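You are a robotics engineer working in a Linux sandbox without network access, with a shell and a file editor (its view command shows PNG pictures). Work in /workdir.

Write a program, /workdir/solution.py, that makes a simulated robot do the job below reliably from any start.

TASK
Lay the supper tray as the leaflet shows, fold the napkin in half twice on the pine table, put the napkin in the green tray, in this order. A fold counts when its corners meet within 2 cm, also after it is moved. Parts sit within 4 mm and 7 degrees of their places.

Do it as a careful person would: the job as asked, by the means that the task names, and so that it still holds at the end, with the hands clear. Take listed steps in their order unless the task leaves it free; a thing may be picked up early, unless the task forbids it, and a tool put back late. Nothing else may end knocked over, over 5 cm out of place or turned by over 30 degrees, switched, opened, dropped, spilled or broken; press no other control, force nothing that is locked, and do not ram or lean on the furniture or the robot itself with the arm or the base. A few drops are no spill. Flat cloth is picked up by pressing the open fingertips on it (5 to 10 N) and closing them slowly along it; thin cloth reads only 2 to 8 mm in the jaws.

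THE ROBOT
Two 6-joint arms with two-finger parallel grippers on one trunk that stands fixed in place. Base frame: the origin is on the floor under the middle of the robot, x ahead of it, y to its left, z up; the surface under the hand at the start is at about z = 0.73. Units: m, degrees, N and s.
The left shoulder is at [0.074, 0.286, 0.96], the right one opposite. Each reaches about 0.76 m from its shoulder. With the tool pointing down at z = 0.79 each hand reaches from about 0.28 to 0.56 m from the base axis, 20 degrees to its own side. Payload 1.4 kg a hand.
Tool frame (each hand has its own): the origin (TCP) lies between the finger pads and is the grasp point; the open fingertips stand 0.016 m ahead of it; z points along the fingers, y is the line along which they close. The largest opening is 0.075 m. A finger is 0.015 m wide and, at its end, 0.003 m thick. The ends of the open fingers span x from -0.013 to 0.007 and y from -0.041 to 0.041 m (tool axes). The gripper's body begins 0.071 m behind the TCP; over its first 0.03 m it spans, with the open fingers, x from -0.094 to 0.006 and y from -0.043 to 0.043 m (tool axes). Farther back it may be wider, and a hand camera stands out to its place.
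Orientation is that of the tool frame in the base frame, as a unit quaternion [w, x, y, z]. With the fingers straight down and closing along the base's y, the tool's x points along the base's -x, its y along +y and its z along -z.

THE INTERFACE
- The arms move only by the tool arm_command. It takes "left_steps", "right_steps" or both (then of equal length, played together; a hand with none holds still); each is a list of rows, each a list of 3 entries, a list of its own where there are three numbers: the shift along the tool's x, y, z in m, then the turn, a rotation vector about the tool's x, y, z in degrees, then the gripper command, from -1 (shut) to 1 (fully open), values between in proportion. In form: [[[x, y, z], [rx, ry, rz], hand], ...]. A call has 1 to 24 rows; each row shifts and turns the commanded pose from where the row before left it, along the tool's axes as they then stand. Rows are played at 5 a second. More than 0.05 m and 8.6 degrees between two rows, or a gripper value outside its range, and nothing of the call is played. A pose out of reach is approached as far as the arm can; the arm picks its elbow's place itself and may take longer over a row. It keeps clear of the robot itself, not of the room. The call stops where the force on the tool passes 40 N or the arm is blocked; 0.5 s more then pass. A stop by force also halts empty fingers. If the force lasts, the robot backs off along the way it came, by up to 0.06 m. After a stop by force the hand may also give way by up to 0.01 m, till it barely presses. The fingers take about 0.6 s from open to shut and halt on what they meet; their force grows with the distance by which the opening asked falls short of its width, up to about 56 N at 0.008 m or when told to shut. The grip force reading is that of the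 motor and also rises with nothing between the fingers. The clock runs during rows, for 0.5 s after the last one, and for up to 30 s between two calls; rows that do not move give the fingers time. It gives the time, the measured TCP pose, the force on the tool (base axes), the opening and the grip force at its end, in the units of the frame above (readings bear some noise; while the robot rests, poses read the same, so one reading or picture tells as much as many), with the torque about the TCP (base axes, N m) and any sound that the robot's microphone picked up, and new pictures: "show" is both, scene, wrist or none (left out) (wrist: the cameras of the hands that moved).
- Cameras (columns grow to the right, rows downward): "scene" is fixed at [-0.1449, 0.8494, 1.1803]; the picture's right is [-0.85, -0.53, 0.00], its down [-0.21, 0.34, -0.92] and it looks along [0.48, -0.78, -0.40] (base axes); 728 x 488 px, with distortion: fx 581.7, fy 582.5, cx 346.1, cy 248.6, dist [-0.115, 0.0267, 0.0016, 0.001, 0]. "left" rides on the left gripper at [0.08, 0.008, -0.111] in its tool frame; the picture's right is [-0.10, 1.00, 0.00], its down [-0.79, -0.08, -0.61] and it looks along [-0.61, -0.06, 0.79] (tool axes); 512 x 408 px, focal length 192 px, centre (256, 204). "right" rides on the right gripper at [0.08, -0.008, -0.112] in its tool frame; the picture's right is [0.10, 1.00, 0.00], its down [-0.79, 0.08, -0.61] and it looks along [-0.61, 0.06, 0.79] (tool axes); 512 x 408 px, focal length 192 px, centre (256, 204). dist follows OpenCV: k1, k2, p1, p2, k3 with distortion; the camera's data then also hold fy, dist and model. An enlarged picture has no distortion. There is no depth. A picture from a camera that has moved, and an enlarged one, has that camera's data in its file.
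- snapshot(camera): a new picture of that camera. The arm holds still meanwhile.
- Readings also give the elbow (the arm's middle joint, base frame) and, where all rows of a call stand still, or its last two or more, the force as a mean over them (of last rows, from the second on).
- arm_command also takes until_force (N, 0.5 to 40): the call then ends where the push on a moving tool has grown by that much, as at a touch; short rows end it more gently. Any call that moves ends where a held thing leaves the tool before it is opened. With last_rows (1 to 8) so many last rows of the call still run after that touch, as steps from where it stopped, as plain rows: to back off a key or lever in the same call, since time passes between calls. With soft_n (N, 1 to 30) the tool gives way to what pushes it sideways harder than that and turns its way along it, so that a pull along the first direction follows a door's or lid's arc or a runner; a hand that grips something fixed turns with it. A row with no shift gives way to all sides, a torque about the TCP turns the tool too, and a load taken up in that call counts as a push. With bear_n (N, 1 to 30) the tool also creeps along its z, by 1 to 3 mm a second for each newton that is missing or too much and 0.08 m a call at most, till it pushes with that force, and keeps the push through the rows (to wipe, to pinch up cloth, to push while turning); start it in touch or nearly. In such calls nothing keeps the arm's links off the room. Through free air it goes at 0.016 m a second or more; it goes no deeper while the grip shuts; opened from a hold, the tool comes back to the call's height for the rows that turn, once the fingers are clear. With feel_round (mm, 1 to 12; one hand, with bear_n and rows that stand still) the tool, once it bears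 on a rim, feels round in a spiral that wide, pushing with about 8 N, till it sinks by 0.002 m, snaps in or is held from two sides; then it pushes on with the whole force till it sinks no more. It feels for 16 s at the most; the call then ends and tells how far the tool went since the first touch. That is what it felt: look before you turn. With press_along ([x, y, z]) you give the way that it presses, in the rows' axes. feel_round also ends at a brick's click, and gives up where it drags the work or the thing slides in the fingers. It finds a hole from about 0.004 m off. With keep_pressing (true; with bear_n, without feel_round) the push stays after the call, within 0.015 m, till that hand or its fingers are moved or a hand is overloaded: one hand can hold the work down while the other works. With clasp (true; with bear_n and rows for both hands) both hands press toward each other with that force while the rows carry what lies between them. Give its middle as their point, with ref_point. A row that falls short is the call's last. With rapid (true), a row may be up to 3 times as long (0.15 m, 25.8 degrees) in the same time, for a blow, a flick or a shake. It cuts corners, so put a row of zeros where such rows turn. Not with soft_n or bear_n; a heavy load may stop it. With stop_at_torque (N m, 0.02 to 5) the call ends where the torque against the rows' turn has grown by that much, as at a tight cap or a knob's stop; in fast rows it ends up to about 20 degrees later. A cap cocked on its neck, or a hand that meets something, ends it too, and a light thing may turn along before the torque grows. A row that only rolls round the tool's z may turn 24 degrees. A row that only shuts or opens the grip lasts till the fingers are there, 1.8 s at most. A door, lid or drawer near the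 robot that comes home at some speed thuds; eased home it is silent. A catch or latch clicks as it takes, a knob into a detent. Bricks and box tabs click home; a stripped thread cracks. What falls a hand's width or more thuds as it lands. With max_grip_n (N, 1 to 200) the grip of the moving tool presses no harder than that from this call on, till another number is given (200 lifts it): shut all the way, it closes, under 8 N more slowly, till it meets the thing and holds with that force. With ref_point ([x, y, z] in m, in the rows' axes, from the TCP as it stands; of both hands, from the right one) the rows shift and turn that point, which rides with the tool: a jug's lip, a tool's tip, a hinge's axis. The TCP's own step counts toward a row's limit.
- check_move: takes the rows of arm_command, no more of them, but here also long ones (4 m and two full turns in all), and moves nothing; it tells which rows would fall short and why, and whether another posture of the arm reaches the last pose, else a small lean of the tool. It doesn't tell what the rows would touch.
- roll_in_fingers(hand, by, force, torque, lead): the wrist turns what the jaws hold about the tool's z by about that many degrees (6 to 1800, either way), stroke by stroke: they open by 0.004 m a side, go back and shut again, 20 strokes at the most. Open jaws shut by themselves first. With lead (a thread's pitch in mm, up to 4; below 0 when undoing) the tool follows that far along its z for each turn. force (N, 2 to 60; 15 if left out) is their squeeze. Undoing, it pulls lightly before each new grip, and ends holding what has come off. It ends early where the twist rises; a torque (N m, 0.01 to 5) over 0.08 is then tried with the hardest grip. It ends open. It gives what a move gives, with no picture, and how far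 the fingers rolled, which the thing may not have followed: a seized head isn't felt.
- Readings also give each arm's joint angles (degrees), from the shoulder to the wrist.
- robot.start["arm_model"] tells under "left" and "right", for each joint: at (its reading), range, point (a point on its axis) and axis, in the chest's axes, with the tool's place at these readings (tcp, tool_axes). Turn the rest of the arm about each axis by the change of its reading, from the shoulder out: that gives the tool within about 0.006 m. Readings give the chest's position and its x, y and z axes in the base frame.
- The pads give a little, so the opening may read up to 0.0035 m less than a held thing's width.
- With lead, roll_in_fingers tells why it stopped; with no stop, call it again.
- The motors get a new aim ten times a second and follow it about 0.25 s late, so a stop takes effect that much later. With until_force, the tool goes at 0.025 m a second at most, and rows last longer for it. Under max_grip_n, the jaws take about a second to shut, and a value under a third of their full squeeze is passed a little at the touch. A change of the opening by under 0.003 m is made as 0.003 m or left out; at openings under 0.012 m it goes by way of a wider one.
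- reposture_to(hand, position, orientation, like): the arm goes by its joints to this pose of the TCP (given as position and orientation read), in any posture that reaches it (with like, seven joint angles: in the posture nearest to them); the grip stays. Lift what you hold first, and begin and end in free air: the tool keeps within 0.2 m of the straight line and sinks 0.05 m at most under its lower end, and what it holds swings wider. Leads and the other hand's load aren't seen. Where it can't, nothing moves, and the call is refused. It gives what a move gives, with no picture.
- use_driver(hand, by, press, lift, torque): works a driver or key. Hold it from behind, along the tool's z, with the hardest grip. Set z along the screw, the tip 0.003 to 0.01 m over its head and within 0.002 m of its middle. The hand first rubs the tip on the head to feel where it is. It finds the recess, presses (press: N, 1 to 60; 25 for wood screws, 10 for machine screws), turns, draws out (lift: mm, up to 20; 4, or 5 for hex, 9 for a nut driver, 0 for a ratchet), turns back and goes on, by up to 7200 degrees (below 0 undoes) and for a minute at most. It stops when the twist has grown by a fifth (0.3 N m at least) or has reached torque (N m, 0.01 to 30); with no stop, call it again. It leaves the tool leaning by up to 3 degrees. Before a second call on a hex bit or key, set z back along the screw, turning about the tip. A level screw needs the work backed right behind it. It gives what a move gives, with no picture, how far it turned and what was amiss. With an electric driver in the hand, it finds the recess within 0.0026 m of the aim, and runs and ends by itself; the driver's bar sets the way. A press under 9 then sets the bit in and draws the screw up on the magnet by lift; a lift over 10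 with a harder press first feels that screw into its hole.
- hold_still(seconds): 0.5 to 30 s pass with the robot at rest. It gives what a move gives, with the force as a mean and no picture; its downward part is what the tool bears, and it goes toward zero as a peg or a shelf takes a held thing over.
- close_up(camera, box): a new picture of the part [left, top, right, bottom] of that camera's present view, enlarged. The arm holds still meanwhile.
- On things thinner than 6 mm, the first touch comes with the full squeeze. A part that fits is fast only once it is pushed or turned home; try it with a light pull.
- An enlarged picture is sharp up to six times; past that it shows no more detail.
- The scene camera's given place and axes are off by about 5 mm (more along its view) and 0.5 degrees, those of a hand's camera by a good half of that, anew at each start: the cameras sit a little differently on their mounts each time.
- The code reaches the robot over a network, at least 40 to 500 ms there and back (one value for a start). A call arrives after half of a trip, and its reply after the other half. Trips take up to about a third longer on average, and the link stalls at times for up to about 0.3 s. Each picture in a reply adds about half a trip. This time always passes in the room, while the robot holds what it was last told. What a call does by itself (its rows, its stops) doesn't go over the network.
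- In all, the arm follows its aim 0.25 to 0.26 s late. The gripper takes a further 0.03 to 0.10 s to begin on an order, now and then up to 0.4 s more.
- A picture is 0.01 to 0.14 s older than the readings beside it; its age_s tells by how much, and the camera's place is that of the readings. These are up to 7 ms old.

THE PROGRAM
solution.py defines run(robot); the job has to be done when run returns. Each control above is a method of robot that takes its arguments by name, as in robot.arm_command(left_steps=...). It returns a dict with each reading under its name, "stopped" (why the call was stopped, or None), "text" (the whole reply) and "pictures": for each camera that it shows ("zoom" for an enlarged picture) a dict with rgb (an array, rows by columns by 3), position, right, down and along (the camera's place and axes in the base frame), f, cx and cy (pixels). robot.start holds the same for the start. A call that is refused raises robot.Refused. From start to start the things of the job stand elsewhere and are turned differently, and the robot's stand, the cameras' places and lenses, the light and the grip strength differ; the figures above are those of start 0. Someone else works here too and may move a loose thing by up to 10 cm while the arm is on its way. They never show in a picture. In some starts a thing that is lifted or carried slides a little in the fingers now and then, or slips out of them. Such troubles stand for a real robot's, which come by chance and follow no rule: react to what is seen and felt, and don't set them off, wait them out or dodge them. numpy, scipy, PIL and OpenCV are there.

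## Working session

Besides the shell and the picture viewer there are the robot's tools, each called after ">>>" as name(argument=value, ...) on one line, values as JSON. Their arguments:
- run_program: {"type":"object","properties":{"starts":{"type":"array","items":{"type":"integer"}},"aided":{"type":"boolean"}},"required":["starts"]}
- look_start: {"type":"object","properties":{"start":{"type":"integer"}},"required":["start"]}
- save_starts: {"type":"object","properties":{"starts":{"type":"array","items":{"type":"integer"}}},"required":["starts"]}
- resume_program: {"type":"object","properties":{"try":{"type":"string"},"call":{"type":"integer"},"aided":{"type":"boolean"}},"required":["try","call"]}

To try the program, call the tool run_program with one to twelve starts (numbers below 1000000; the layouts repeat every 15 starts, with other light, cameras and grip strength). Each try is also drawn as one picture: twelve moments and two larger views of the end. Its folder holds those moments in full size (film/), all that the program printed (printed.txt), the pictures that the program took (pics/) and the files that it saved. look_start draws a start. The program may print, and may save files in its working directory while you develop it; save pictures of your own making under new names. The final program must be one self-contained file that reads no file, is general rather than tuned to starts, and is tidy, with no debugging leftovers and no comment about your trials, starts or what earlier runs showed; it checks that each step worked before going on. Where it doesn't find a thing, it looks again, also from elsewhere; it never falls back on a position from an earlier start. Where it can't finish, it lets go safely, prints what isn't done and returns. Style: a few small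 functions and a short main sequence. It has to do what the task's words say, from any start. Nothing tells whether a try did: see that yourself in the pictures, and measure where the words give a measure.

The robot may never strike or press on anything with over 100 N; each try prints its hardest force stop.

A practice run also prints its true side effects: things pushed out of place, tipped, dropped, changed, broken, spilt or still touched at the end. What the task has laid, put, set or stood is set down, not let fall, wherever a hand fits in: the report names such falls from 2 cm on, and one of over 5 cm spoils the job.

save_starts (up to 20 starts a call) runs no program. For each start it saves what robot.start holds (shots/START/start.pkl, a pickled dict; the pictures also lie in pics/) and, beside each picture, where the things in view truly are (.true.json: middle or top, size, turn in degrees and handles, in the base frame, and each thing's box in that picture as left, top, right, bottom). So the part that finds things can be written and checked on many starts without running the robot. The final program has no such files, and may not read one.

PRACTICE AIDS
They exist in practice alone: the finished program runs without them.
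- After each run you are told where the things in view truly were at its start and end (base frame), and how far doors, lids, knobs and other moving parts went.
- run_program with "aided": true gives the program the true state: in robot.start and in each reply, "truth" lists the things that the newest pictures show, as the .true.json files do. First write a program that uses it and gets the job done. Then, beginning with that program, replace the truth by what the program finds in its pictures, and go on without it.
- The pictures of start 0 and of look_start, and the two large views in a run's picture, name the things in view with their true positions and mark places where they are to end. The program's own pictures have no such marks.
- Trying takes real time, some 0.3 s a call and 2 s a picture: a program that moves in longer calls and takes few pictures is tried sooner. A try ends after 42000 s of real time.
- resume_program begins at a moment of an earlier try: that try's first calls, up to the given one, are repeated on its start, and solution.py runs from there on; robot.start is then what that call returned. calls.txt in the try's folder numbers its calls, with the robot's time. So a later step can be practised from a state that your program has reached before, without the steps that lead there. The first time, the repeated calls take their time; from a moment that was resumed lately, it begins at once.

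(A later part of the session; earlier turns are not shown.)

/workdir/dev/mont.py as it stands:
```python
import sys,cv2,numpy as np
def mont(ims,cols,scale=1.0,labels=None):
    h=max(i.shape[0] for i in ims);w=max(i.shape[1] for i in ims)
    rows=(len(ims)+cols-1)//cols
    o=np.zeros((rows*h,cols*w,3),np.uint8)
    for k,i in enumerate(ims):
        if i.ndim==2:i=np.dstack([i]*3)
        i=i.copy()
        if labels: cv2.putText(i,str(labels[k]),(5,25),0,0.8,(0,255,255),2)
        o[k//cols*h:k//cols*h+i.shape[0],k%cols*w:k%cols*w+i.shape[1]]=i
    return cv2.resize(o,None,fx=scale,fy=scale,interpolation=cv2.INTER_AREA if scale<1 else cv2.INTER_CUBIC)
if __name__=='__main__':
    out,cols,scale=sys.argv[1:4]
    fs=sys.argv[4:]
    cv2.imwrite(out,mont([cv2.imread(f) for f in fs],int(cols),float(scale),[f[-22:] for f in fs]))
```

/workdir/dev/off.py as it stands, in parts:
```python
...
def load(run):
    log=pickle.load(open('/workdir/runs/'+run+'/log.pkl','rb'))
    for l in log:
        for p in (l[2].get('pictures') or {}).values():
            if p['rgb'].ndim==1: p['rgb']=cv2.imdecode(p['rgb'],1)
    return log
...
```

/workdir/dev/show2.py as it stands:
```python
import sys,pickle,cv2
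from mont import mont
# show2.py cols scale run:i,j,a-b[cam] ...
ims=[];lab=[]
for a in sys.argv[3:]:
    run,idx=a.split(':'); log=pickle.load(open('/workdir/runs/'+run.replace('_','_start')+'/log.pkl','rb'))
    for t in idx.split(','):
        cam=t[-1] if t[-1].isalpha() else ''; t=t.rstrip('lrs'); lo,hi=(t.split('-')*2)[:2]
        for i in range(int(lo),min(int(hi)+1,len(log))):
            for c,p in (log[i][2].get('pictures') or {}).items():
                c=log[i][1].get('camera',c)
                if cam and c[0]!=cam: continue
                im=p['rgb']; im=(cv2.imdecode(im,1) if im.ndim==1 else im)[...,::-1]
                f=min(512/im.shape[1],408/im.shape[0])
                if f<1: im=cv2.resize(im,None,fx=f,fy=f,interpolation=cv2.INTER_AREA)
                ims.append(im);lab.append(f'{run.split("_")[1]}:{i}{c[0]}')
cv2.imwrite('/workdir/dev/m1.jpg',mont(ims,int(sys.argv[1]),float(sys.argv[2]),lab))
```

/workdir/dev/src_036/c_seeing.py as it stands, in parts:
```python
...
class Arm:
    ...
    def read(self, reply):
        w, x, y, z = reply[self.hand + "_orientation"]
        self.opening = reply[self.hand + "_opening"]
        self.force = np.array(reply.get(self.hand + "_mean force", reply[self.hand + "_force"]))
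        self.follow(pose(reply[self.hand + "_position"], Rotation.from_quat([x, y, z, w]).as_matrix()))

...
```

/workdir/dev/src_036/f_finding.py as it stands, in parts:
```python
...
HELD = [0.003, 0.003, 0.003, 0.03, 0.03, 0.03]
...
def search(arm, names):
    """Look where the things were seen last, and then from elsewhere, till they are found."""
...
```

View /workdir/dev/m1.jpg

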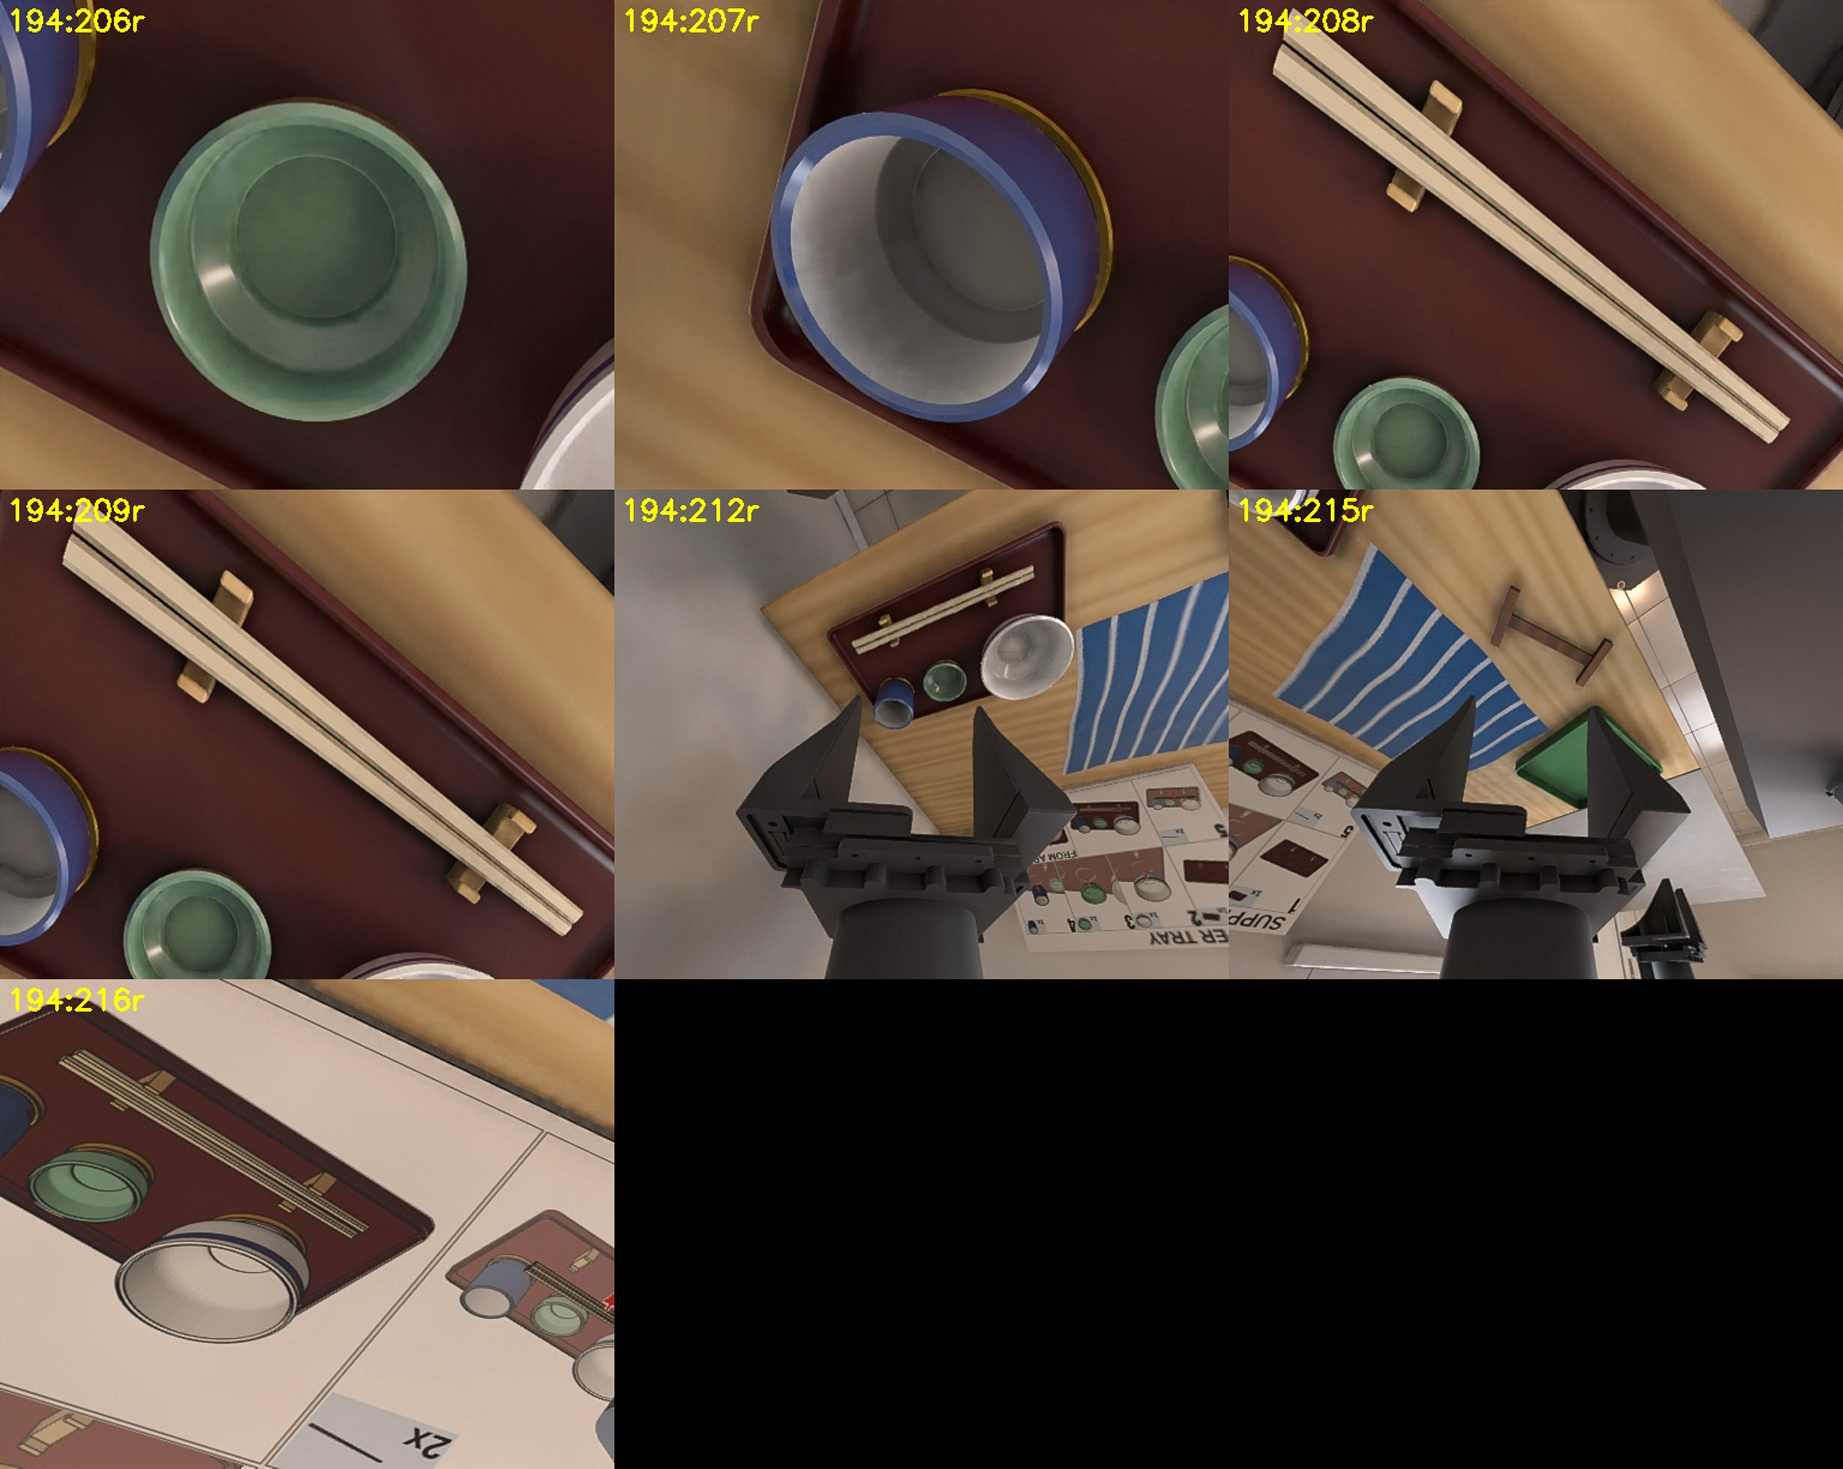

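```bash
cd /workdir; for s in 188 190; do echo == $s; n=$(grep -n "^FINAL" runs/036_start$s/out.txt | tail -1 | cut -d: -f1); tail -n +$n runs/036_start$s/out.txt | grep "corners\|napkin [sgpF]\|NOTE\|side\|Trying\|HELD\|Not done\|drift\|wrist" | sed -E 's/F\[[^]]*\]//g' | cut -c1-165 | head -62; done
```

```text
== 188
#208 t=301.4 {'show': 'wrist'}  l10 [0.273 0.162 1.026]  o=74.8 g=0 r10 [ 0.271 -0.138  1.025]  o=75.0 g=0
   corners [[630, 181], [305, 182], [308, -149], [627, -146]] [1, 1, 1, 1]
  napkin seen [[0.629, -0.143, 0.731], [0.624, 0.179, 0.731], [0.302, 0.18, 0.731], [0.309, -0.143, 0.731]] 0.733 1.0
   NOTE spread [-5. -1. -1.] gain 3 slack -4 [1, 3] 
   NOTE strip [ 0.207 -0.128] 2
#209 t=306.9 {'show': 'wrist'}  l15 [0.47  0.164 0.798]  o=52.8 g=0 r15 [ 0.464 -0.13   0.793]  o=52.9 g=0
   side left -163 157
   side right -160 162
   drift press [1.6 3.1 0.3][-0.1  0.1  0.4] [-1.  -0.2  2.8][ 0.   0.2 -0. ]
  napkin gathered [[0.613, -0.144, 0.731], [0.608, 0.18, 0.731], [0.319, 0.181, 0.731], [0.323, -0.143, 0.731]] 0.746 0.93
   drift ease [ 1.2  1.6 -0.1][-0.1  0.1  0.3] [-1.6  0.3  0.4][ 0.   0.2 -0.1]
#215 t=328.8 {'show': 'wrist'}  l4 [0.468 0.168 0.754]  o=1.9 g=51 r4 [ 0.466 -0.128  0.751]  o=1.9 g=28
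   HELD [1.9, 1.9] [8.8, 7.0]
  napkin pinched [[0.607, -0.141, 0.731], [0.596, 0.183, 0.731], [0.316, 0.179, 0.731], [0.326, -0.144, 0.731]] 0.748 0.9
   side left -154 126
   side right -145 139
   drift press [0.1 1.8 0.4][ 0.  -0.1  0.2] [-0.8  0.2  0.8][0.3 0.5 0. ]
   drift ease [3.7 2.  1.1][-0.1 -0.9  0.4] [-0.3  0.3  1.1][0.4 0.1 0. ]
#221 t=347.4 {'show': 'wrist'}  l14 [0.273 0.164 1.027]  o=75.0 g=0 r14 [ 0.273 -0.139  1.028]  o=75.0 g=0
   corners [[609, 184], [302, 177], [305, -150], [620, -141]] [1, 1, 1, 1]
  napkin seen [[0.622, -0.138, 0.731], [0.603, 0.183, 0.731], [0.299, 0.176, 0.731], [0.305, -0.143, 0.731]] 0.743 0.98
   NOTE spread [ 3. -2. -2.] gain 7 slack 5 [1, 3] 
#222 t=352.9 {'show': 'wrist'}  l17 [0.329 0.15  0.799]  o=14.3 g=0 r17 [ 0.588 -0.113  0.796]  o=14.3 g=0
   drift press [0.2 2.  4. ][ 0.5  0.1 -0. ] [-0.7  1.4  3.3][0.3 0.2 0.1]
   drift ease [-5.1 -2.8  4. ][-0.9  1.1 -0.1] [-0.4 12.8  3.8][ 1.5 -0.2  0.8]
#227 t=363.8 {'show': 'wrist'}  l13 [0.274 0.163 1.024]  o=74.8 g=0 r13 [ 0.272 -0.14   1.024]  o=74.5 g=0
   corners [[616, 178], [307, 182], [303, -149], [620, -149]] [1, 1, 1, 1]
  napkin seen [[0.621, -0.145, 0.731], [0.611, 0.179, 0.731], [0.304, 0.181, 0.731], [0.303, -0.142, 0.731]] 0.742 1.0
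   NOTE spread [ 1.  1. -1.] gain 2 slack 3 [0, 2] 
Trying again: the ridge is not in the napkin's middle
#228 t=366.7 {'show': 'wrist'}  l4 [0.273 0.162 1.024]  o=74.8 g=0 r4 [ 0.27  -0.138  1.025]  o=74.5 g=0
   corners [[618, 180], [307, 182], [303, -147], [620, -149]] [1, 1, 1, 1]
  napkin seen [[0.621, -0.145, 0.731], [0.611, 0.179, 0.731], [0.304, 0.181, 0.731], [0.303, -0.142, 0.731]] 0.742 1.0
   NOTE spread [ 1. -0. -1.] gain 1 slack 1 [0, 2] 
   NOTE strip [ 0.207 -0.128] 2
#229 t=372.2 {'show': 'wrist'}  l15 [0.464 0.158 0.8  ]  o=52.8 g=0 r15 [ 0.456 -0.132  0.796]  o=52.6 g=0
   side left -156 150
#230 t=376.6 {'show': 'wrist'}  l14 [0.272 0.162 1.026]  o=74.8 g=0 r14 [ 0.27  -0.14   1.024]  o=74.5 g=0
   corners [[618, 179], [307, 182], [302, -147], [619, -150]] [1, 1, 1, 1]
  napkin seen [[0.621, -0.145, 0.731], [0.611, 0.179, 0.731], [0.304, 0.181, 0.731], [0.303, -0.142, 0.731]] 0.742 1.0
   NOTE spread [ 1. -0. -1.] gain 1 slack 1 [0, 2] 
#231 t=382.2 {'show': 'wrist'}  l17 [0.59  0.154 0.806]  o=13.9 g=0 r17 [ 0.332 -0.121  0.797]  o=14.4 g=0
   drift press [1.5 2.2 0.9][ 0.  -0.2  0.1] [1.7 1.5 1.5][ 0.  -0.  -0.2]
   drift ease [-4.2  5.9  1.1][ 0.3  1.  -0. ] [ 5.7 -3.9  1.8][-0.4 -0.8  0.1]
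#236 t=393.7 {'show': 'wrist'}  l14 [0.271 0.163 1.023]  o=74.8 g=0 r14 [ 0.273 -0.137  1.025]  o=75.0 g=0
   corners [[626, 175], [307, 184], [298, -143], [619, -152]] [1, 1, 1, 1]
  napkin seen [[0.618, -0.148, 0.731], [0.62, 0.174, 0.731], [0.304, 0.182, 0.731], [0.298, -0.137, 0.731]] 0.737 1.0
   NOTE spread [-0.  0.  0.] gain 1 slack -2 [0, 2] 
Trying again: the napkin does not lie flat under the hands
#237 t=396.7 {'show': 'wrist'}  l4 [0.272 0.162 1.026]  o=74.8 g=0 r4 [ 0.273 -0.137  1.025]  o=75.0 g=0
   corners [[626, 175], [307, 184], [298, -143], [617, -152]] [1, 1, 1, 1]
  napkin seen [[0.618, -0.148, 0.731], [0.62, 0.174, 0.731], [0.304, 0.182, 0.731], [0.298, -0.137, 0.731]] 0.737 1.0
   NOTE spread [-0.  0.  1.] gain 1 slack -2 [0, 2] 
   NOTE strip [ 0.207 -0.128] 2
#238 t=402.4 {'show': 'wrist'}  l15 [0.472 0.158 0.801]  o=52.8 g=0 r15 [ 0.458 -0.13   0.801]  o=52.9 g=0
   side left -160 154
   side right -159 160
   drift press [-0.6  0.9  0.1][0.1 0.2 0.1] [0.3 0.1 0.9][ 0.1  0.2 -0.2]
  napkin gathered [[0.601, -0.149, 0.731], [0.605, 0.175, 0.731], [0.32, 0.185, 0.731], [0.312, -0.139, 0.731]] 0.748 0.93
   drift ease [-0.3  2.   0.4][-0.   0.2  0.3] [ 0.  -0.7  0.3][ 0.   0.2 -0.2]
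#244 t=415.0 {'show': 'wrist'}  l4 [0.465 0.162 0.754]  o=0.0 g=34 r4 [ 0.456 -0.127  0.752]  o=1.9 g=30
   HELD [0.0, 1.9] [8.6, 7.1]
== 190
#238 t=251.1 {'show': 'wrist'}  l12 [0.367 0.064 1.025]  o=75.0 g=0 r12 [ 0.366 -0.246  1.022]  o=75.0 g=0
   corners [[724, 88], [419, 94], [411, -237], [728, -235]] [1, 1, 1, 1]
  napkin seen [[0.728, -0.242, 0.731], [0.718, 0.078, 0.731], [0.415, 0.084, 0.731], [0.406, -0.24, 0.731]] 0.745 1.0
   NOTE spread [ 0. -9.  0.] gain 7 slack 4 [0, 2] 
   NOTE strip [ 0.185 -0.134] 12
#239 t=256.5 {'show': 'wrist'}  l15 [0.569 0.074 0.797]  o=53.0 g=0 r15 [ 0.561 -0.224  0.794]  o=52.0 g=0
   side left -157 147
#240 t=260.3 {'show': 'wrist'}  l14 [0.374 0.064 1.02 ]  o=75.0 g=0 r14 [ 0.367 -0.243  1.019]  o=75.0 g=0
   corners [[724, 88], [419, 92], [409, -237], [728, -235]] [1, 1, 1, 1]
  napkin seen [[0.728, -0.242, 0.731], [0.718, 0.078, 0.731], [0.415, 0.084, 0.731], [0.406, -0.24, 0.731]] 0.745 1.0
   NOTE spread [ 1. -8.  0.] gain 7 slack 5 [1, 3] 
#241 t=266.0 {'show': 'wrist'}  l18 [0.442 0.066 0.796]  o=14.0 g=0 r18 [ 0.692 -0.211  0.784]  o=30.2 g=0
   drift press [ 2.2 -0.7  4.7][-0.4 -0.6 -0.1] [ 1.5 -0.2  4.4][ 0.   0.  -0.1]
   drift ease [8.7 5.7 5.2][ 0.4 -1.6  0.3] [1.2 8.8 4.9][ 0.8 -0.2  1. ]
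#246 t=275.7 {'show': 'wrist'}  l14 [0.37  0.065 1.023]  o=75.0 g=0 r14 [ 0.367 -0.246  1.021]  o=74.8 g=0
   corners [[729, 86], [406, 77], [417, -244], [736, -241]] [1, 1, 1, 1]
  napkin seen [[0.736, -0.246, 0.731], [0.725, 0.076, 0.731], [0.403, 0.069, 0.731], [0.414, -0.247, 0.731]] 0.733 1.0
   NOTE spread [-2. -2. -1.] gain 1 slack 1 [0, 2] 
Trying again: the napkin does not lie flat under the hands
#247 t=278.0 {'show': 'wrist'}  l4 [0.37  0.064 1.026]  o=75.0 g=0 r4 [ 0.365 -0.243  1.024]  o=74.8 g=0
   corners [[729, 86], [406, 77], [417, -244], [736, -239]] [1, 1, 1, 1]
  napkin seen [[0.736, -0.246, 0.731], [0.725, 0.076, 0.731], [0.403, 0.069, 0.731], [0.414, -0.247, 0.731]] 0.733 1.0
   NOTE spread [-2. -2. -1.] gain 1 slack 1 [0, 2] 
   NOTE strip [ 0.185 -0.134] 12
#248 t=282.9 {'show': 'wrist'}  l14 [0.569 0.066 0.803]  o=53.0 g=0 r14 [ 0.571 -0.23   0.799]  o=52.8 g=0
   side left -167 153
   side right -159 162
   drift press [-1.8 -1.5  2.4][0.3 0.5 0.1] [1.3 2.3 4. ][-0.1 -0.4 -0.3]
  napkin gathered [[0.72, -0.246, 0.731], [0.707, 0.077, 0.731], [0.42, 0.073, 0.731], [0.427, -0.247, 0.731]] 0.745 0.95
   drift ease [-1.4 -1.1  0.4][-0.3  0.5  0.2] [-1.7  2.1  0.4][ 0.3  0.4 -0.3]
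#254 t=297.0 {'show': 'wrist'}  l4 [0.558 0.071 0.748]  o=1.6 g=58 r4 [ 0.573 -0.232  0.75 ]  o=1.6 g=59
   HELD [1.6, 1.6] [5.7, 7.6]
  napkin pinched [[0.712, -0.252, 0.731], [0.715, 0.072, 0.731], [0.432, 0.081, 0.731], [0.436, -0.24, 0.731]] 0.753 0.9
   side left -117 150
   side right -138 132
   NOTE strip run 16
#259 t=311.9 {'show': 'wrist'}  l14 [0.368 0.066 1.028]  o=74.7 g=0 r14 [ 0.367 -0.243  1.025]  o=74.8 g=0
   corners [[604, 29], [433, 6], [510, -312], [665, -291]] [1, 1, 1, 1]
  napkin seen [[0.662, -0.296, 0.731], [0.597, 0.021, 0.731], [0.555, 0.039, 0.732], [0.657, -0.267, 0.731]] 0.746 0.55
  napkin FOLD1 [[0.662, -0.296, 0.731], [0.597, 0.021, 0.731], [0.555, 0.039, 0.732], [0.657, -0.267, 0.731]] 0.746 0.55
#261 t=318.0 {'show': 'wrist'}  r16 [ 0.521 -0.018  0.787]  o=51.8 g=0
   NOTE ends [-267.   12.]
   drift press [ 2.4 -2.2  4.1][ 0.5 -0.5  0.1]
   drift ease [ 0.5  2.  -0.2][ 0.5 -0.1  0.1]
   HELD [2.1] [8.0]
  napkin scooped [[0.662, -0.287, 0.731], [0.595, 0.024, 0.746], [0.546, 0.024, 0.733], [0.655, -0.259, 0.731]] 0.752 0.52
#272 t=333.3 {'show': 'wrist'}  r1 [ 0.568 -0.227  0.788]  o=2.1 g=58
   NOTE ends [  8. 189.]
#277 t=342.9 {'show': 'wrist'}  l11 [0.367 0.064 1.022]  o=74.7 g=0 r11 [ 0.365 -0.243  1.024]  o=74.9 g=0
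   corners [[640, -112], [475, -155], [510, -307], [671, -281]] [1, 1, 1, 1]
  napkin seen [[0.662, -0.287, 0.731], [0.664, -0.276, 0.732], [0.623, -0.28, 0.757], [0.655, -0.259, 0.731]] 0.762 0.27
  napkin FOLD2 [[0.662, -0.287, 0.731], [0.664, -0.276, 0.732], [0.623, -0.28, 0.757], [0.655, -0.259, 0.731]] 0.762 0.27
#278 t=346.7 {'show': 'wrist'}  r14 [ 0.556 -0.165  0.802]  o=14.4 g=0
   NOTE ends [-159.   -1.]
   drift press [-1.  -2.8 -1.1][-0.2  0.6 -0.4]
   drift ease [-1.  -2.8 -1.1][-0.2  0.6 -0.4]
   drift press [-4.3 -3.4 -2.6][-0.7  0.8 -0.1]
   drift ease [-4.3 -3.4 -2.6][-0.7  0.8 -0.1]
   drift press [-1.7 -3.2 -1.1][-0.2  0.3 -0.4]
   drift ease [-1.7 -3.2 -1.1][-0.2  0.3 -0.4]
#297 t=371.0 {'show': 'wrist'}  l16 [ 0.56  -0.127  0.808]  o=39.7 g=0
   NOTE ends [-174.   16.]
```

```bash
cd /workdir/dev; python3 show2.py 4 0.92 036_190:248l,254l,248r,254r 036_188:209l,215l,238l,244l 036_181:211l,217l 036_189:210l,216l; for s in 180 181 182 184 185 186 187 188 189 190 191; do echo -n "$s "; grep "^   side" ../runs/036_start$s/out.txt | awk '{printf "%s%d,%d ", substr($2,1,1),$3,$4}'; echo; done
```

```text
180 l-164,158 r-159,161 l-147,145 r-143,140 
181 l-164,156 r-158,164 l-146,143 r-144,141 
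182 l-166,153 r-163,161 l-146,138 r-147,140 
184 l-175,154 r-162,163 l-154,139 r-148,138 
185 l-162,156 r-159,162 l-144,138 r-144,136 
186 l-164,158 r-158,158 l-143,137 r-146,138 
187 l-164,158 r-158,162 l-147,144 r-144,138 
188 l-163,157 r-160,162 l-154,126 r-145,139 l-156,150 l-160,154 r-159,160 l-149,142 r-145,138 l-156,149 
189 l-160,156 r-160,162 l-146,138 r-143,138 
190 l-157,147 l-167,153 r-159,162 l-117,150 r-138,132 
191 l-164,160 r-159,164 l-144,142 r-145,140 
```

View /workdir/dev/m1.jpg

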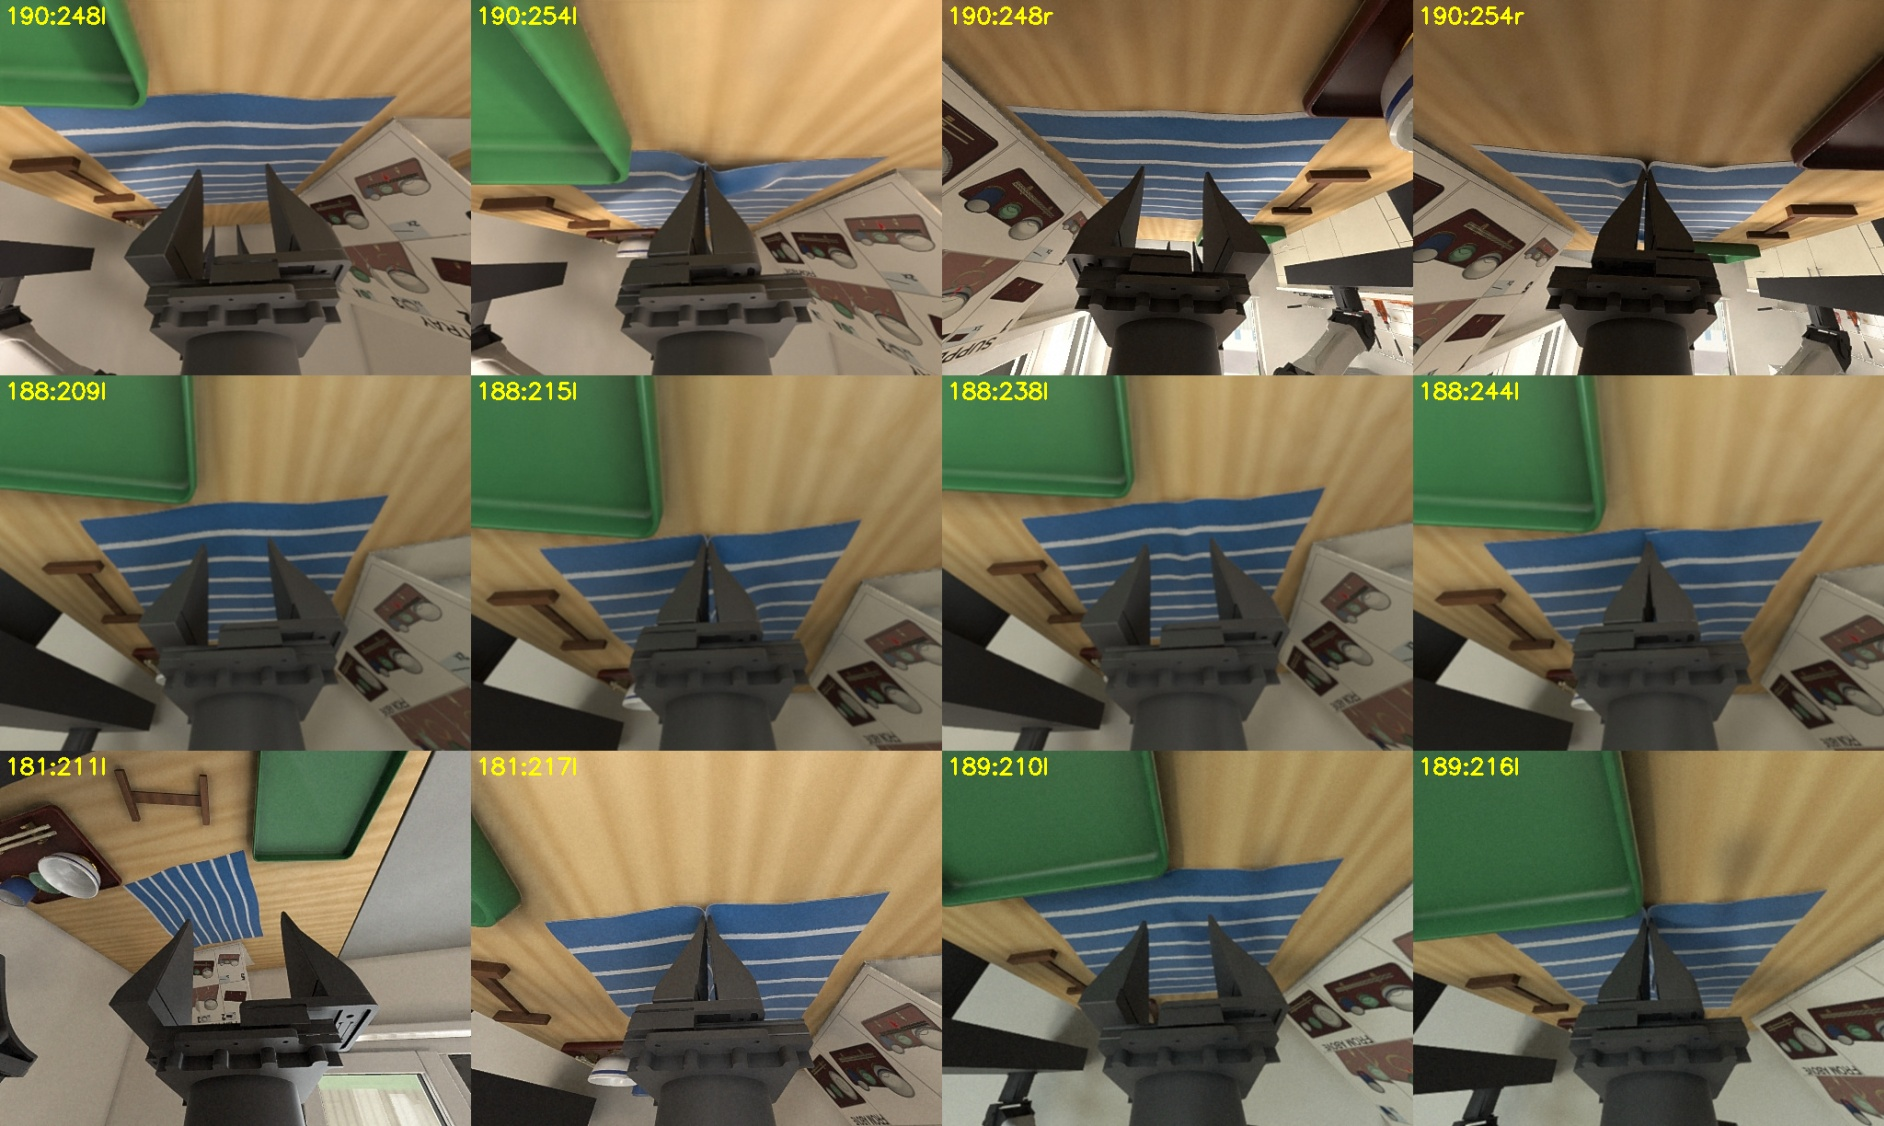

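```bash
cd /workdir/dev; cat > t78.py <<'EOF'
import sys,glob,re,pickle,numpy as np
for run in sys.argv[1:]:
  for d in sorted(glob.glob('/workdir/runs/%s_start*'%run)):
    txt=open(d+'/out.txt').read(); log=None
    for m in re.finditer('napkin pinched',txt):
        log=log or pickle.load(open(d+'/log.pkl','rb')); t=txt[:m.start()]
        b=int(re.findall(r'^#(\d+)',t[:t.rindex('drift press')],re.M)[-1]); e=int(re.findall(r'^#(\d+)',t,re.M)[-1])
        cs=[np.array(eval(re.findall(r'napkin %s (\[\[.*\]\])'%k,txt[:m.end()+200])[-1]))[:,0]*1e3 for k in('seen','gathered','pinched')]
        for h,(f,n) in (('left',(1,2)),('right',(0,3))):
            z0=np.array(log[b][2][h+'_position'])
            out=['%.0f,%.0f'%tuple(((np.array(log[c][2][h+'_position'])-z0)*1e3+[0,0,1.3])[[0,2]]) for c in range(b+1,e+1) if log[c][0]=='arm_command']
            print(d[-3:],h[0],'Ty %.2f %.2f'%(log[b][2][h+'_wrist_torque'][1],log[b+1][2][h+'_wrist_torque'][1]),'Fz %.0f'%log[b][2][h+'_force'][2],*out,'| far %d %d near %d %d'%(cs[1][f]-cs[0][f],cs[2][f]-cs[1][f],cs[1][n]-cs[0][n],cs[2][n]-cs[1][n]),'o=%.1f'%(log[e][2][h+'_opening']*1e3),'dt %.1f'%(log[e][2]['t']-log[e-1][2]['t']))
EOF
python3 t78.py 036
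```

```text
180 l Ty 0.24 0.01 Fz 9 -2,1 -1,4 -1,5 | far -16 2 near 15 2 o=2.1 dt 6.7
180 r Ty -0.06 0.03 Fz 10 1,1 0,5 0,5 | far -16 -8 near 18 -2 o=2.1 dt 6.7
181 l Ty 0.25 -0.01 Fz 9 -1,1 -1,6 -1,7 | far -15 -4 near 15 0 o=1.6 dt 2.3
181 r Ty 0.09 0.02 Fz 11 0,2 1,5 1,7 | far -17 0 near 17 3 o=1.6 dt 2.3
182 l Ty 0.30 0.07 Fz 8 -5,1 -2,6 -3,8 | far -16 -2 near 11 4 o=1.7 dt 2.0
182 r Ty 0.28 -0.01 Fz 13 -1,1 -1,4 -1,5 | far -19 -1 near 18 2 o=2.0 dt 2.0
184 l Ty 0.26 0.11 Fz 9 -2,1 0,9 -0,7 -0,7 | far -16 -4 near 11 2 o=1.9 dt 1.8
184 r Ty 0.41 0.14 Fz 12 -2,1 1,12 -0,7 0,6 | far -16 -4 near 15 4 o=1.9 dt 1.8
185 l Ty 0.22 0.05 Fz 10 -1,1 1,4 2,6 2,7 | far -17 -3 near 16 -1 o=1.9 dt 2.5
185 r Ty 0.14 0.03 Fz 10 -1,2 0,5 0,5 2,9 | far -18 -1 near 14 8 o=1.6 dt 2.5
186 l Ty 0.11 -0.04 Fz 12 1,2 2,3 0,4 0,6 | far -15 -6 near 15 -1 o=2.0 dt 1.8
186 r Ty 0.18 0.03 Fz 10 -1,1 -1,5 -1,5 0,10 | far -15 -1 near 15 1 o=1.8 dt 1.8
187 l Ty 0.26 0.10 Fz 10 0,2 1,4 0,4 1,7 | far -15 -3 near 17 -1 o=1.7 dt 2.3
187 r Ty 0.28 0.10 Fz 11 -2,1 0,9 1,8 0,5 | far -16 -4 near 13 9 o=1.7 dt 2.3
188 l Ty 0.18 0.06 Fz 10 -1,1 1,5 -0,6 2,9 | far -16 -12 near 17 -3 o=1.9 dt 11.7
188 r Ty 0.02 0.00 Fz 11 -0,1 1,3 -1,5 -1,7 | far -16 -6 near 14 3 o=1.9 dt 11.7
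188 l Ty 0.07 0.05 Fz 9 0,2 -0,5 -0,6 1,8 | far -15 2 near 16 -2 o=0.0 dt 2.3
188 r Ty 0.01 -0.02 Fz 10 -0,1 1,3 0,6 -1,7 | far -17 -5 near 14 3 o=1.9 dt 2.3
189 l Ty 0.27 0.04 Fz 12 -1,1 -0,4 -0,4 0,8 | far -14 -3 near 15 -4 o=1.9 dt 2.4
189 r Ty 0.26 0.04 Fz 10 -2,1 5,14 2,3 3,3 | far -18 3 near 14 13 o=1.9 dt 2.4
190 l Ty 0.07 0.06 Fz 12 0,1 2,4 1,4 0,5 | far -18 8 near 17 12 o=1.6 dt 6.7
190 r Ty 0.18 -0.03 Fz 10 -3,1 -1,4 -1,4 -1,7 | far -16 -8 near 13 9 o=1.6 dt 6.7
191 l Ty 0.12 -0.07 Fz 10 -1,2 -2,4 -2,5 -1,8 | far -17 1 near 15 4 o=1.8 dt 2.2
191 r Ty 0.20 0.02 Fz 10 -2,2 0,7 -1,6 -2,5 | far -15 -5 near 13 4 o=1.8 dt 2.2
```

```bash
cd /workdir/dev; cat > t79.py <<'EOF'
import sys,glob,re
for run in sys.argv[1:]:
  for d in sorted(glob.glob('/workdir/runs/%s_start*'%run)):
    L=open(d+'/out.txt').read().split('\n'); ts=[];out=[]
    for i,l in enumerate(L):
        m=re.match(r'#(\d+) t=([\d.]+)',l)
        if m: ts.append((float(m[2]),int(m[1]),l))
        if l.startswith('   HELD ['): out.append('%.1fs %s g=%s'%(ts[-1][0]-ts[-2][0],l[8:].split('] ')[0]+']',','.join(re.findall(r'g=(\d+)',ts[-1][2]))))
        if l.startswith('  napkin FOLD1'):
            c=eval(re.search(r'\[\[.*\]\]',l)[0]); out.append('F1 %d,%d'%((c[2][0]-c[1][0])*1e3,(c[3][0]-c[0][0])*1e3))
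    print(d[-3:],' | '.join(out))
EOF
python3 t79.py 034 035 036; python3 - <<'EOF'
import pickle
log=pickle.load(open('/workdir/runs/036_start188/log.pkl','rb'))
for c in (214,215,244): print(c,log[c][1],'\n',log[c][2]['text'][:420],'\n')
EOF
```

```text
150 1.7s [1.9, 1.6] g=56,56 | F1 -2,-7 | 1.8s [1.9] g=56
151 2.0s [1.8, 1.8] g=60,60 | F1 -4,-3 | 1.7s [2.4] g=60
152 6.8s [1.8, 1.7] g=58,58
153 1.9s [1.9, 1.9] g=60,60 | F1 -6,-7 | 6.5s [3.0] g=26
154 2.6s [1.8, 1.8] g=51,51 | F1 -4,-4 | 1.9s [1.7] g=45
156 2.0s [1.9, 1.9] g=32,54 | 2.0s [1.7, 1.7] g=55,55 | 2.6s [1.9, 1.9] g=55,55 | 6.8s [1.9, 1.9] g=55,55
158 6.7s [1.9, 1.8] g=51,51 | F1 -4,-1 | 2.0s [1.9] g=51
160 2.6s [1.8, 1.6] g=58,58 | 11.9s [2.2, 1.6] g=20,58
161 1.8s [1.8, 1.8] g=54,55 | F1 -7,-6 | 2.2s [2.3] g=55
162 2.4s [1.7, 1.9] g=51,51 | 6.7s [1.9, 1.9] g=51,51 | 1.7s [1.7, 1.9] g=51,50
163 2.0s [1.8, 1.8] g=56,56 | F1 -5,-6 | 6.8s [3.2] g=10
164 2.1s [1.9, 1.9] g=54,51 | F1 -3,-2 | 1.9s [10.6] g=47 | F1 -3,-3 | 2.3s [2.7] g=54
165 2.4s [1.7, 1.7] g=56,56 | F1 -3,-2 | 2.2s [2.7] g=56
167 2.0s [1.8, 1.8] g=58,58 | F1 -6,-8 | 2.4s [2.5] g=58
168 1.9s [1.7, 1.7] g=60,60 | F1 -5,-8 | 2.4s [2.8] g=60
169 1.8s [1.8, 1.8] g=51,51 | F1 -5,0 | 2.5s [1.6] g=51
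170 2.3s [1.8, 1.8] g=56,56 | 2.5s [2.0, 1.8] g=56,56 | 3.9s [1.8, 1.5] g=56,56 | 6.8s [1.8, 1.8] g=56,56 | F1 -12,-4 | 2.3s [2.2] g=56
171 2.3s [1.8, 1.8] g=55,55 | F1 -2,-4 | 2.8s [2.7] g=55
172 2.0s [1.8, 1.8] g=51,51 | F1 -3,-7 | 6.8s [2.3] g=6
174 7.1s [1.9, 1.9] g=52,52 | F1 -8,-7 | 6.8s [2.4] g=52
175 1.9s [1.9, 1.8] g=58,58
176 1.7s [1.9, 1.9] g=49,55 | F1 -6,-9 | 11.1s [2.8] g=25
177 6.5s [1.9, 1.9] g=51,26 | F1 -4,-6 | 2.1s [2.2] g=50
178 2.3s [1.9, 1.9] g=55,56 | F1 -7,-4 | 1.9s [2.6] g=56
180 6.7s [2.1, 2.1] g=30,28 | F1 -4,-2 | 2.5s [2.5] g=54
181 2.3s [1.6, 1.6] g=60,60 | F1 -5,-5 | 2.8s [2.4] g=60
182 2.0s [1.7, 2.0] g=58,32 | F1 -10,-6 | 2.1s [2.0] g=58 | 1.9s [2.0] g=58
184 1.8s [1.9, 1.9] g=51,52 | F1 -8,-7 | 6.6s [8.0] g=50 | 2.2s [2.3] g=51
185 2.5s [1.9, 1.6] g=51,56 | F1 -4,-6 | 2.8s [2.6] g=56
186 1.8s [2.0, 1.8] g=31,55 | F1 0,-3 | 1.8s [2.6] g=55
187 2.3s [1.7, 1.7] g=51,51 | F1 -2,-9 | 2.3s [2.7] g=51
188 11.7s [1.9, 1.9] g=51,28 | 2.3s [0.0, 1.9] g=34,30
189 2.4s [1.9, 1.9] g=52,50 | F1 -4,-8 | 1.8s [0.0] g=38 | 2.1s [2.4] g=52
190 6.7s [1.6, 1.6] g=58,59 | F1 -41,-5 | 1.7s [2.1] g=58
191 2.2s [1.8, 1.8] g=55,55 | F1 -5,-7 | 1.8s [2.4] g=55
194 
214 {'left_steps': [[[-0.00017249818171719, 4.5687909107472446e-05, -0.0012899758577568088], [2.653580417632137e-16, 3.813407481619775e-16, -2.1814656107437896e-16], -0.41333333333333333]], 'right_steps': [[[-0.0002004994834290813, 0.00018232805136120245, -0.002557626403890123], [-4.086354223243315e-16, 2.2132174282783887e-18, -5.890908290640983e-17], -0.41333333333333333]], 'show': 'none'} 
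 t: 317.1
left_position: [0.4666, 0.169, 0.7515]
left_orientation: [0.059, 0.695, 0.716, -0.032]
left_force: [0.0, -0.5, 0.1]
left_wrist_torque: [0.0, -0.05, 0.02]
left_opening: 0.0215
left_grip_force: 0.1
left_joint angles: [20.9, 47.6, 0.0, 90.4, 37.1, 84.0, -67.1]
left_elbow: [0.261, 0.223, 1.138]
right_position: [0.4661, -0.1288, 0.7494]
right_orientation: [0.003, 0.708, -0.704, -0.054]
right_force: [-2.8, -0.5, 1 

215 {'left_steps': [[[3.469446951953614e-17, 0.0, 1.1102230246251565e-16], [1.5627055567530147e-17, 4.1722227965494786e-17, -1.0656568921724562e-16], -0.5599999999999999], [[3.469446951953614e-17, 0.0, 1.1102230246251565e-16], [1.5627055567530147e-17, 4.1722227965494786e-17, -1.0656568921724562e-16], -0.7066666666666667], [[3.469446951953614e-17, 0.0, 1.1102230246251565e-16], [1.5627055567530147e-17, 4.1722227965494786e-17, -1.0656568921724562e-16], -0.8533333333333334], [[3.469446951953614e-17, 0.0, 1.1102230246251565e-16], [1.5627055567530147e-17, 4.1722227965494786e-17, -1.0656568921724562e-16], -1.0]], 'right_steps': [[[-1.3877787807814457e-17, -5.551115123125783e-17, 0.0], [-4.701452277345472e-16, 3.3321555854765943e-16, 4.512264426423381e-17], -0.5599999999999999], [[-1.3877787807814457e-17, -5.551115123125783e-17, 0.0], [-4.701452277345472e-16, 3.3321555854765943e-16, 4.512264426423381e-17], -0.7066666666666667], [[-1.3877787807814457e-17, -5.551115123125783e-17, 0.0], [-4.701452277345472e-16, 3.3321555854765943e-16, 4.512264426423381e-17], -0.8533333333333334], [[-1.3877787807814457e-17, -5.551115123125783e-17, 0.0], [-4.701452277345472e-16, 3.3321555854765943e-16, 4.512264426423381e-17], -1.0]], 'show': 'wrist'} 
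 t: 328.8
left_position: [0.4685, 0.1685, 0.7542]
left_orientation: [0.062, 0.696, 0.715, -0.031]
left_force: [0.0, -0.3, 2.2]
left_mean force: [0.44, -0.18, 0.82]
left_wrist_torque: [-0.05, -0.03, 0.01]
left_opening: 0.0019
left_grip_force: 50.9
left_joint angles: [20.9, 47.4, 0.0, 90.2, 37.3, 83.9, -67.3]
left_elbow: [0.2599, 0.2239, 1.1391]
right_position: [0.4663, -0.1282, 0.7512]
right_orientation: [0.003, 0.708, 

244 {'left_steps': [[[-1.3877787807814457e-17, 0.0, 0.0], [5.318893307032205e-16, 4.728066398996294e-16, 9.84639262473975e-18], -0.5599999999999999], [[-1.3877787807814457e-17, 0.0, 0.0], [5.318893307032205e-16, 4.728066398996294e-16, 9.84639262473975e-18], -0.7066666666666667], [[-1.3877787807814457e-17, 0.0, 0.0], [5.318893307032205e-16, 4.728066398996294e-16, 9.84639262473975e-18], -0.8533333333333334], [[-1.3877787807814457e-17, 0.0, 0.0], [5.318893307032205e-16, 4.728066398996294e-16, 9.84639262473975e-18], -1.0]], 'right_steps': [[[-1.3877787807814457e-17, 5.551115123125783e-17, 1.1102230246251565e-16], [-2.2444251884029735e-16, -2.3826755051258784e-16, -3.489008580244819e-17], -0.5599999999999999], [[-1.3877787807814457e-17, 5.551115123125783e-17, 1.1102230246251565e-16], [-2.2444251884029735e-16, -2.3826755051258784e-16, -3.489008580244819e-17], -0.7066666666666667], [[-1.3877787807814457e-17, 5.551115123125783e-17, 1.1102230246251565e-16], [-2.2444251884029735e-16, -2.3826755051258784e-16, -3.489008580244819e-17], -0.8533333333333334], [[-1.3877787807814457e-17, 5.551115123125783e-17, 1.1102230246251565e-16], [-2.2444251884029735e-16, -2.3826755051258784e-16, -3.489008580244819e-17], -1.0]], 'show': 'wrist'} 
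 t: 415.0
left_position: [0.4654, 0.1622, 0.754]
left_orientation: [0.057, 0.707, 0.704, -0.033]
left_force: [1.1, -1.0, -0.6]
left_mean force: [0.55, -0.41, -0.22]
left_wrist_torque: [-0.02, 0.02, 0.01]
left_opening: 0.0
left_grip_force: 33.5
left_joint angles: [21.9, 47.5, 0.0, 90.1, 37.9, 84.0, -68.1]
left_elbow: [0.259, 0.22, 1.1379]
right_position: [0.4565, -0.1272, 0.7516]
right_orientation: [-0.001, -0.696, 0.7 
```

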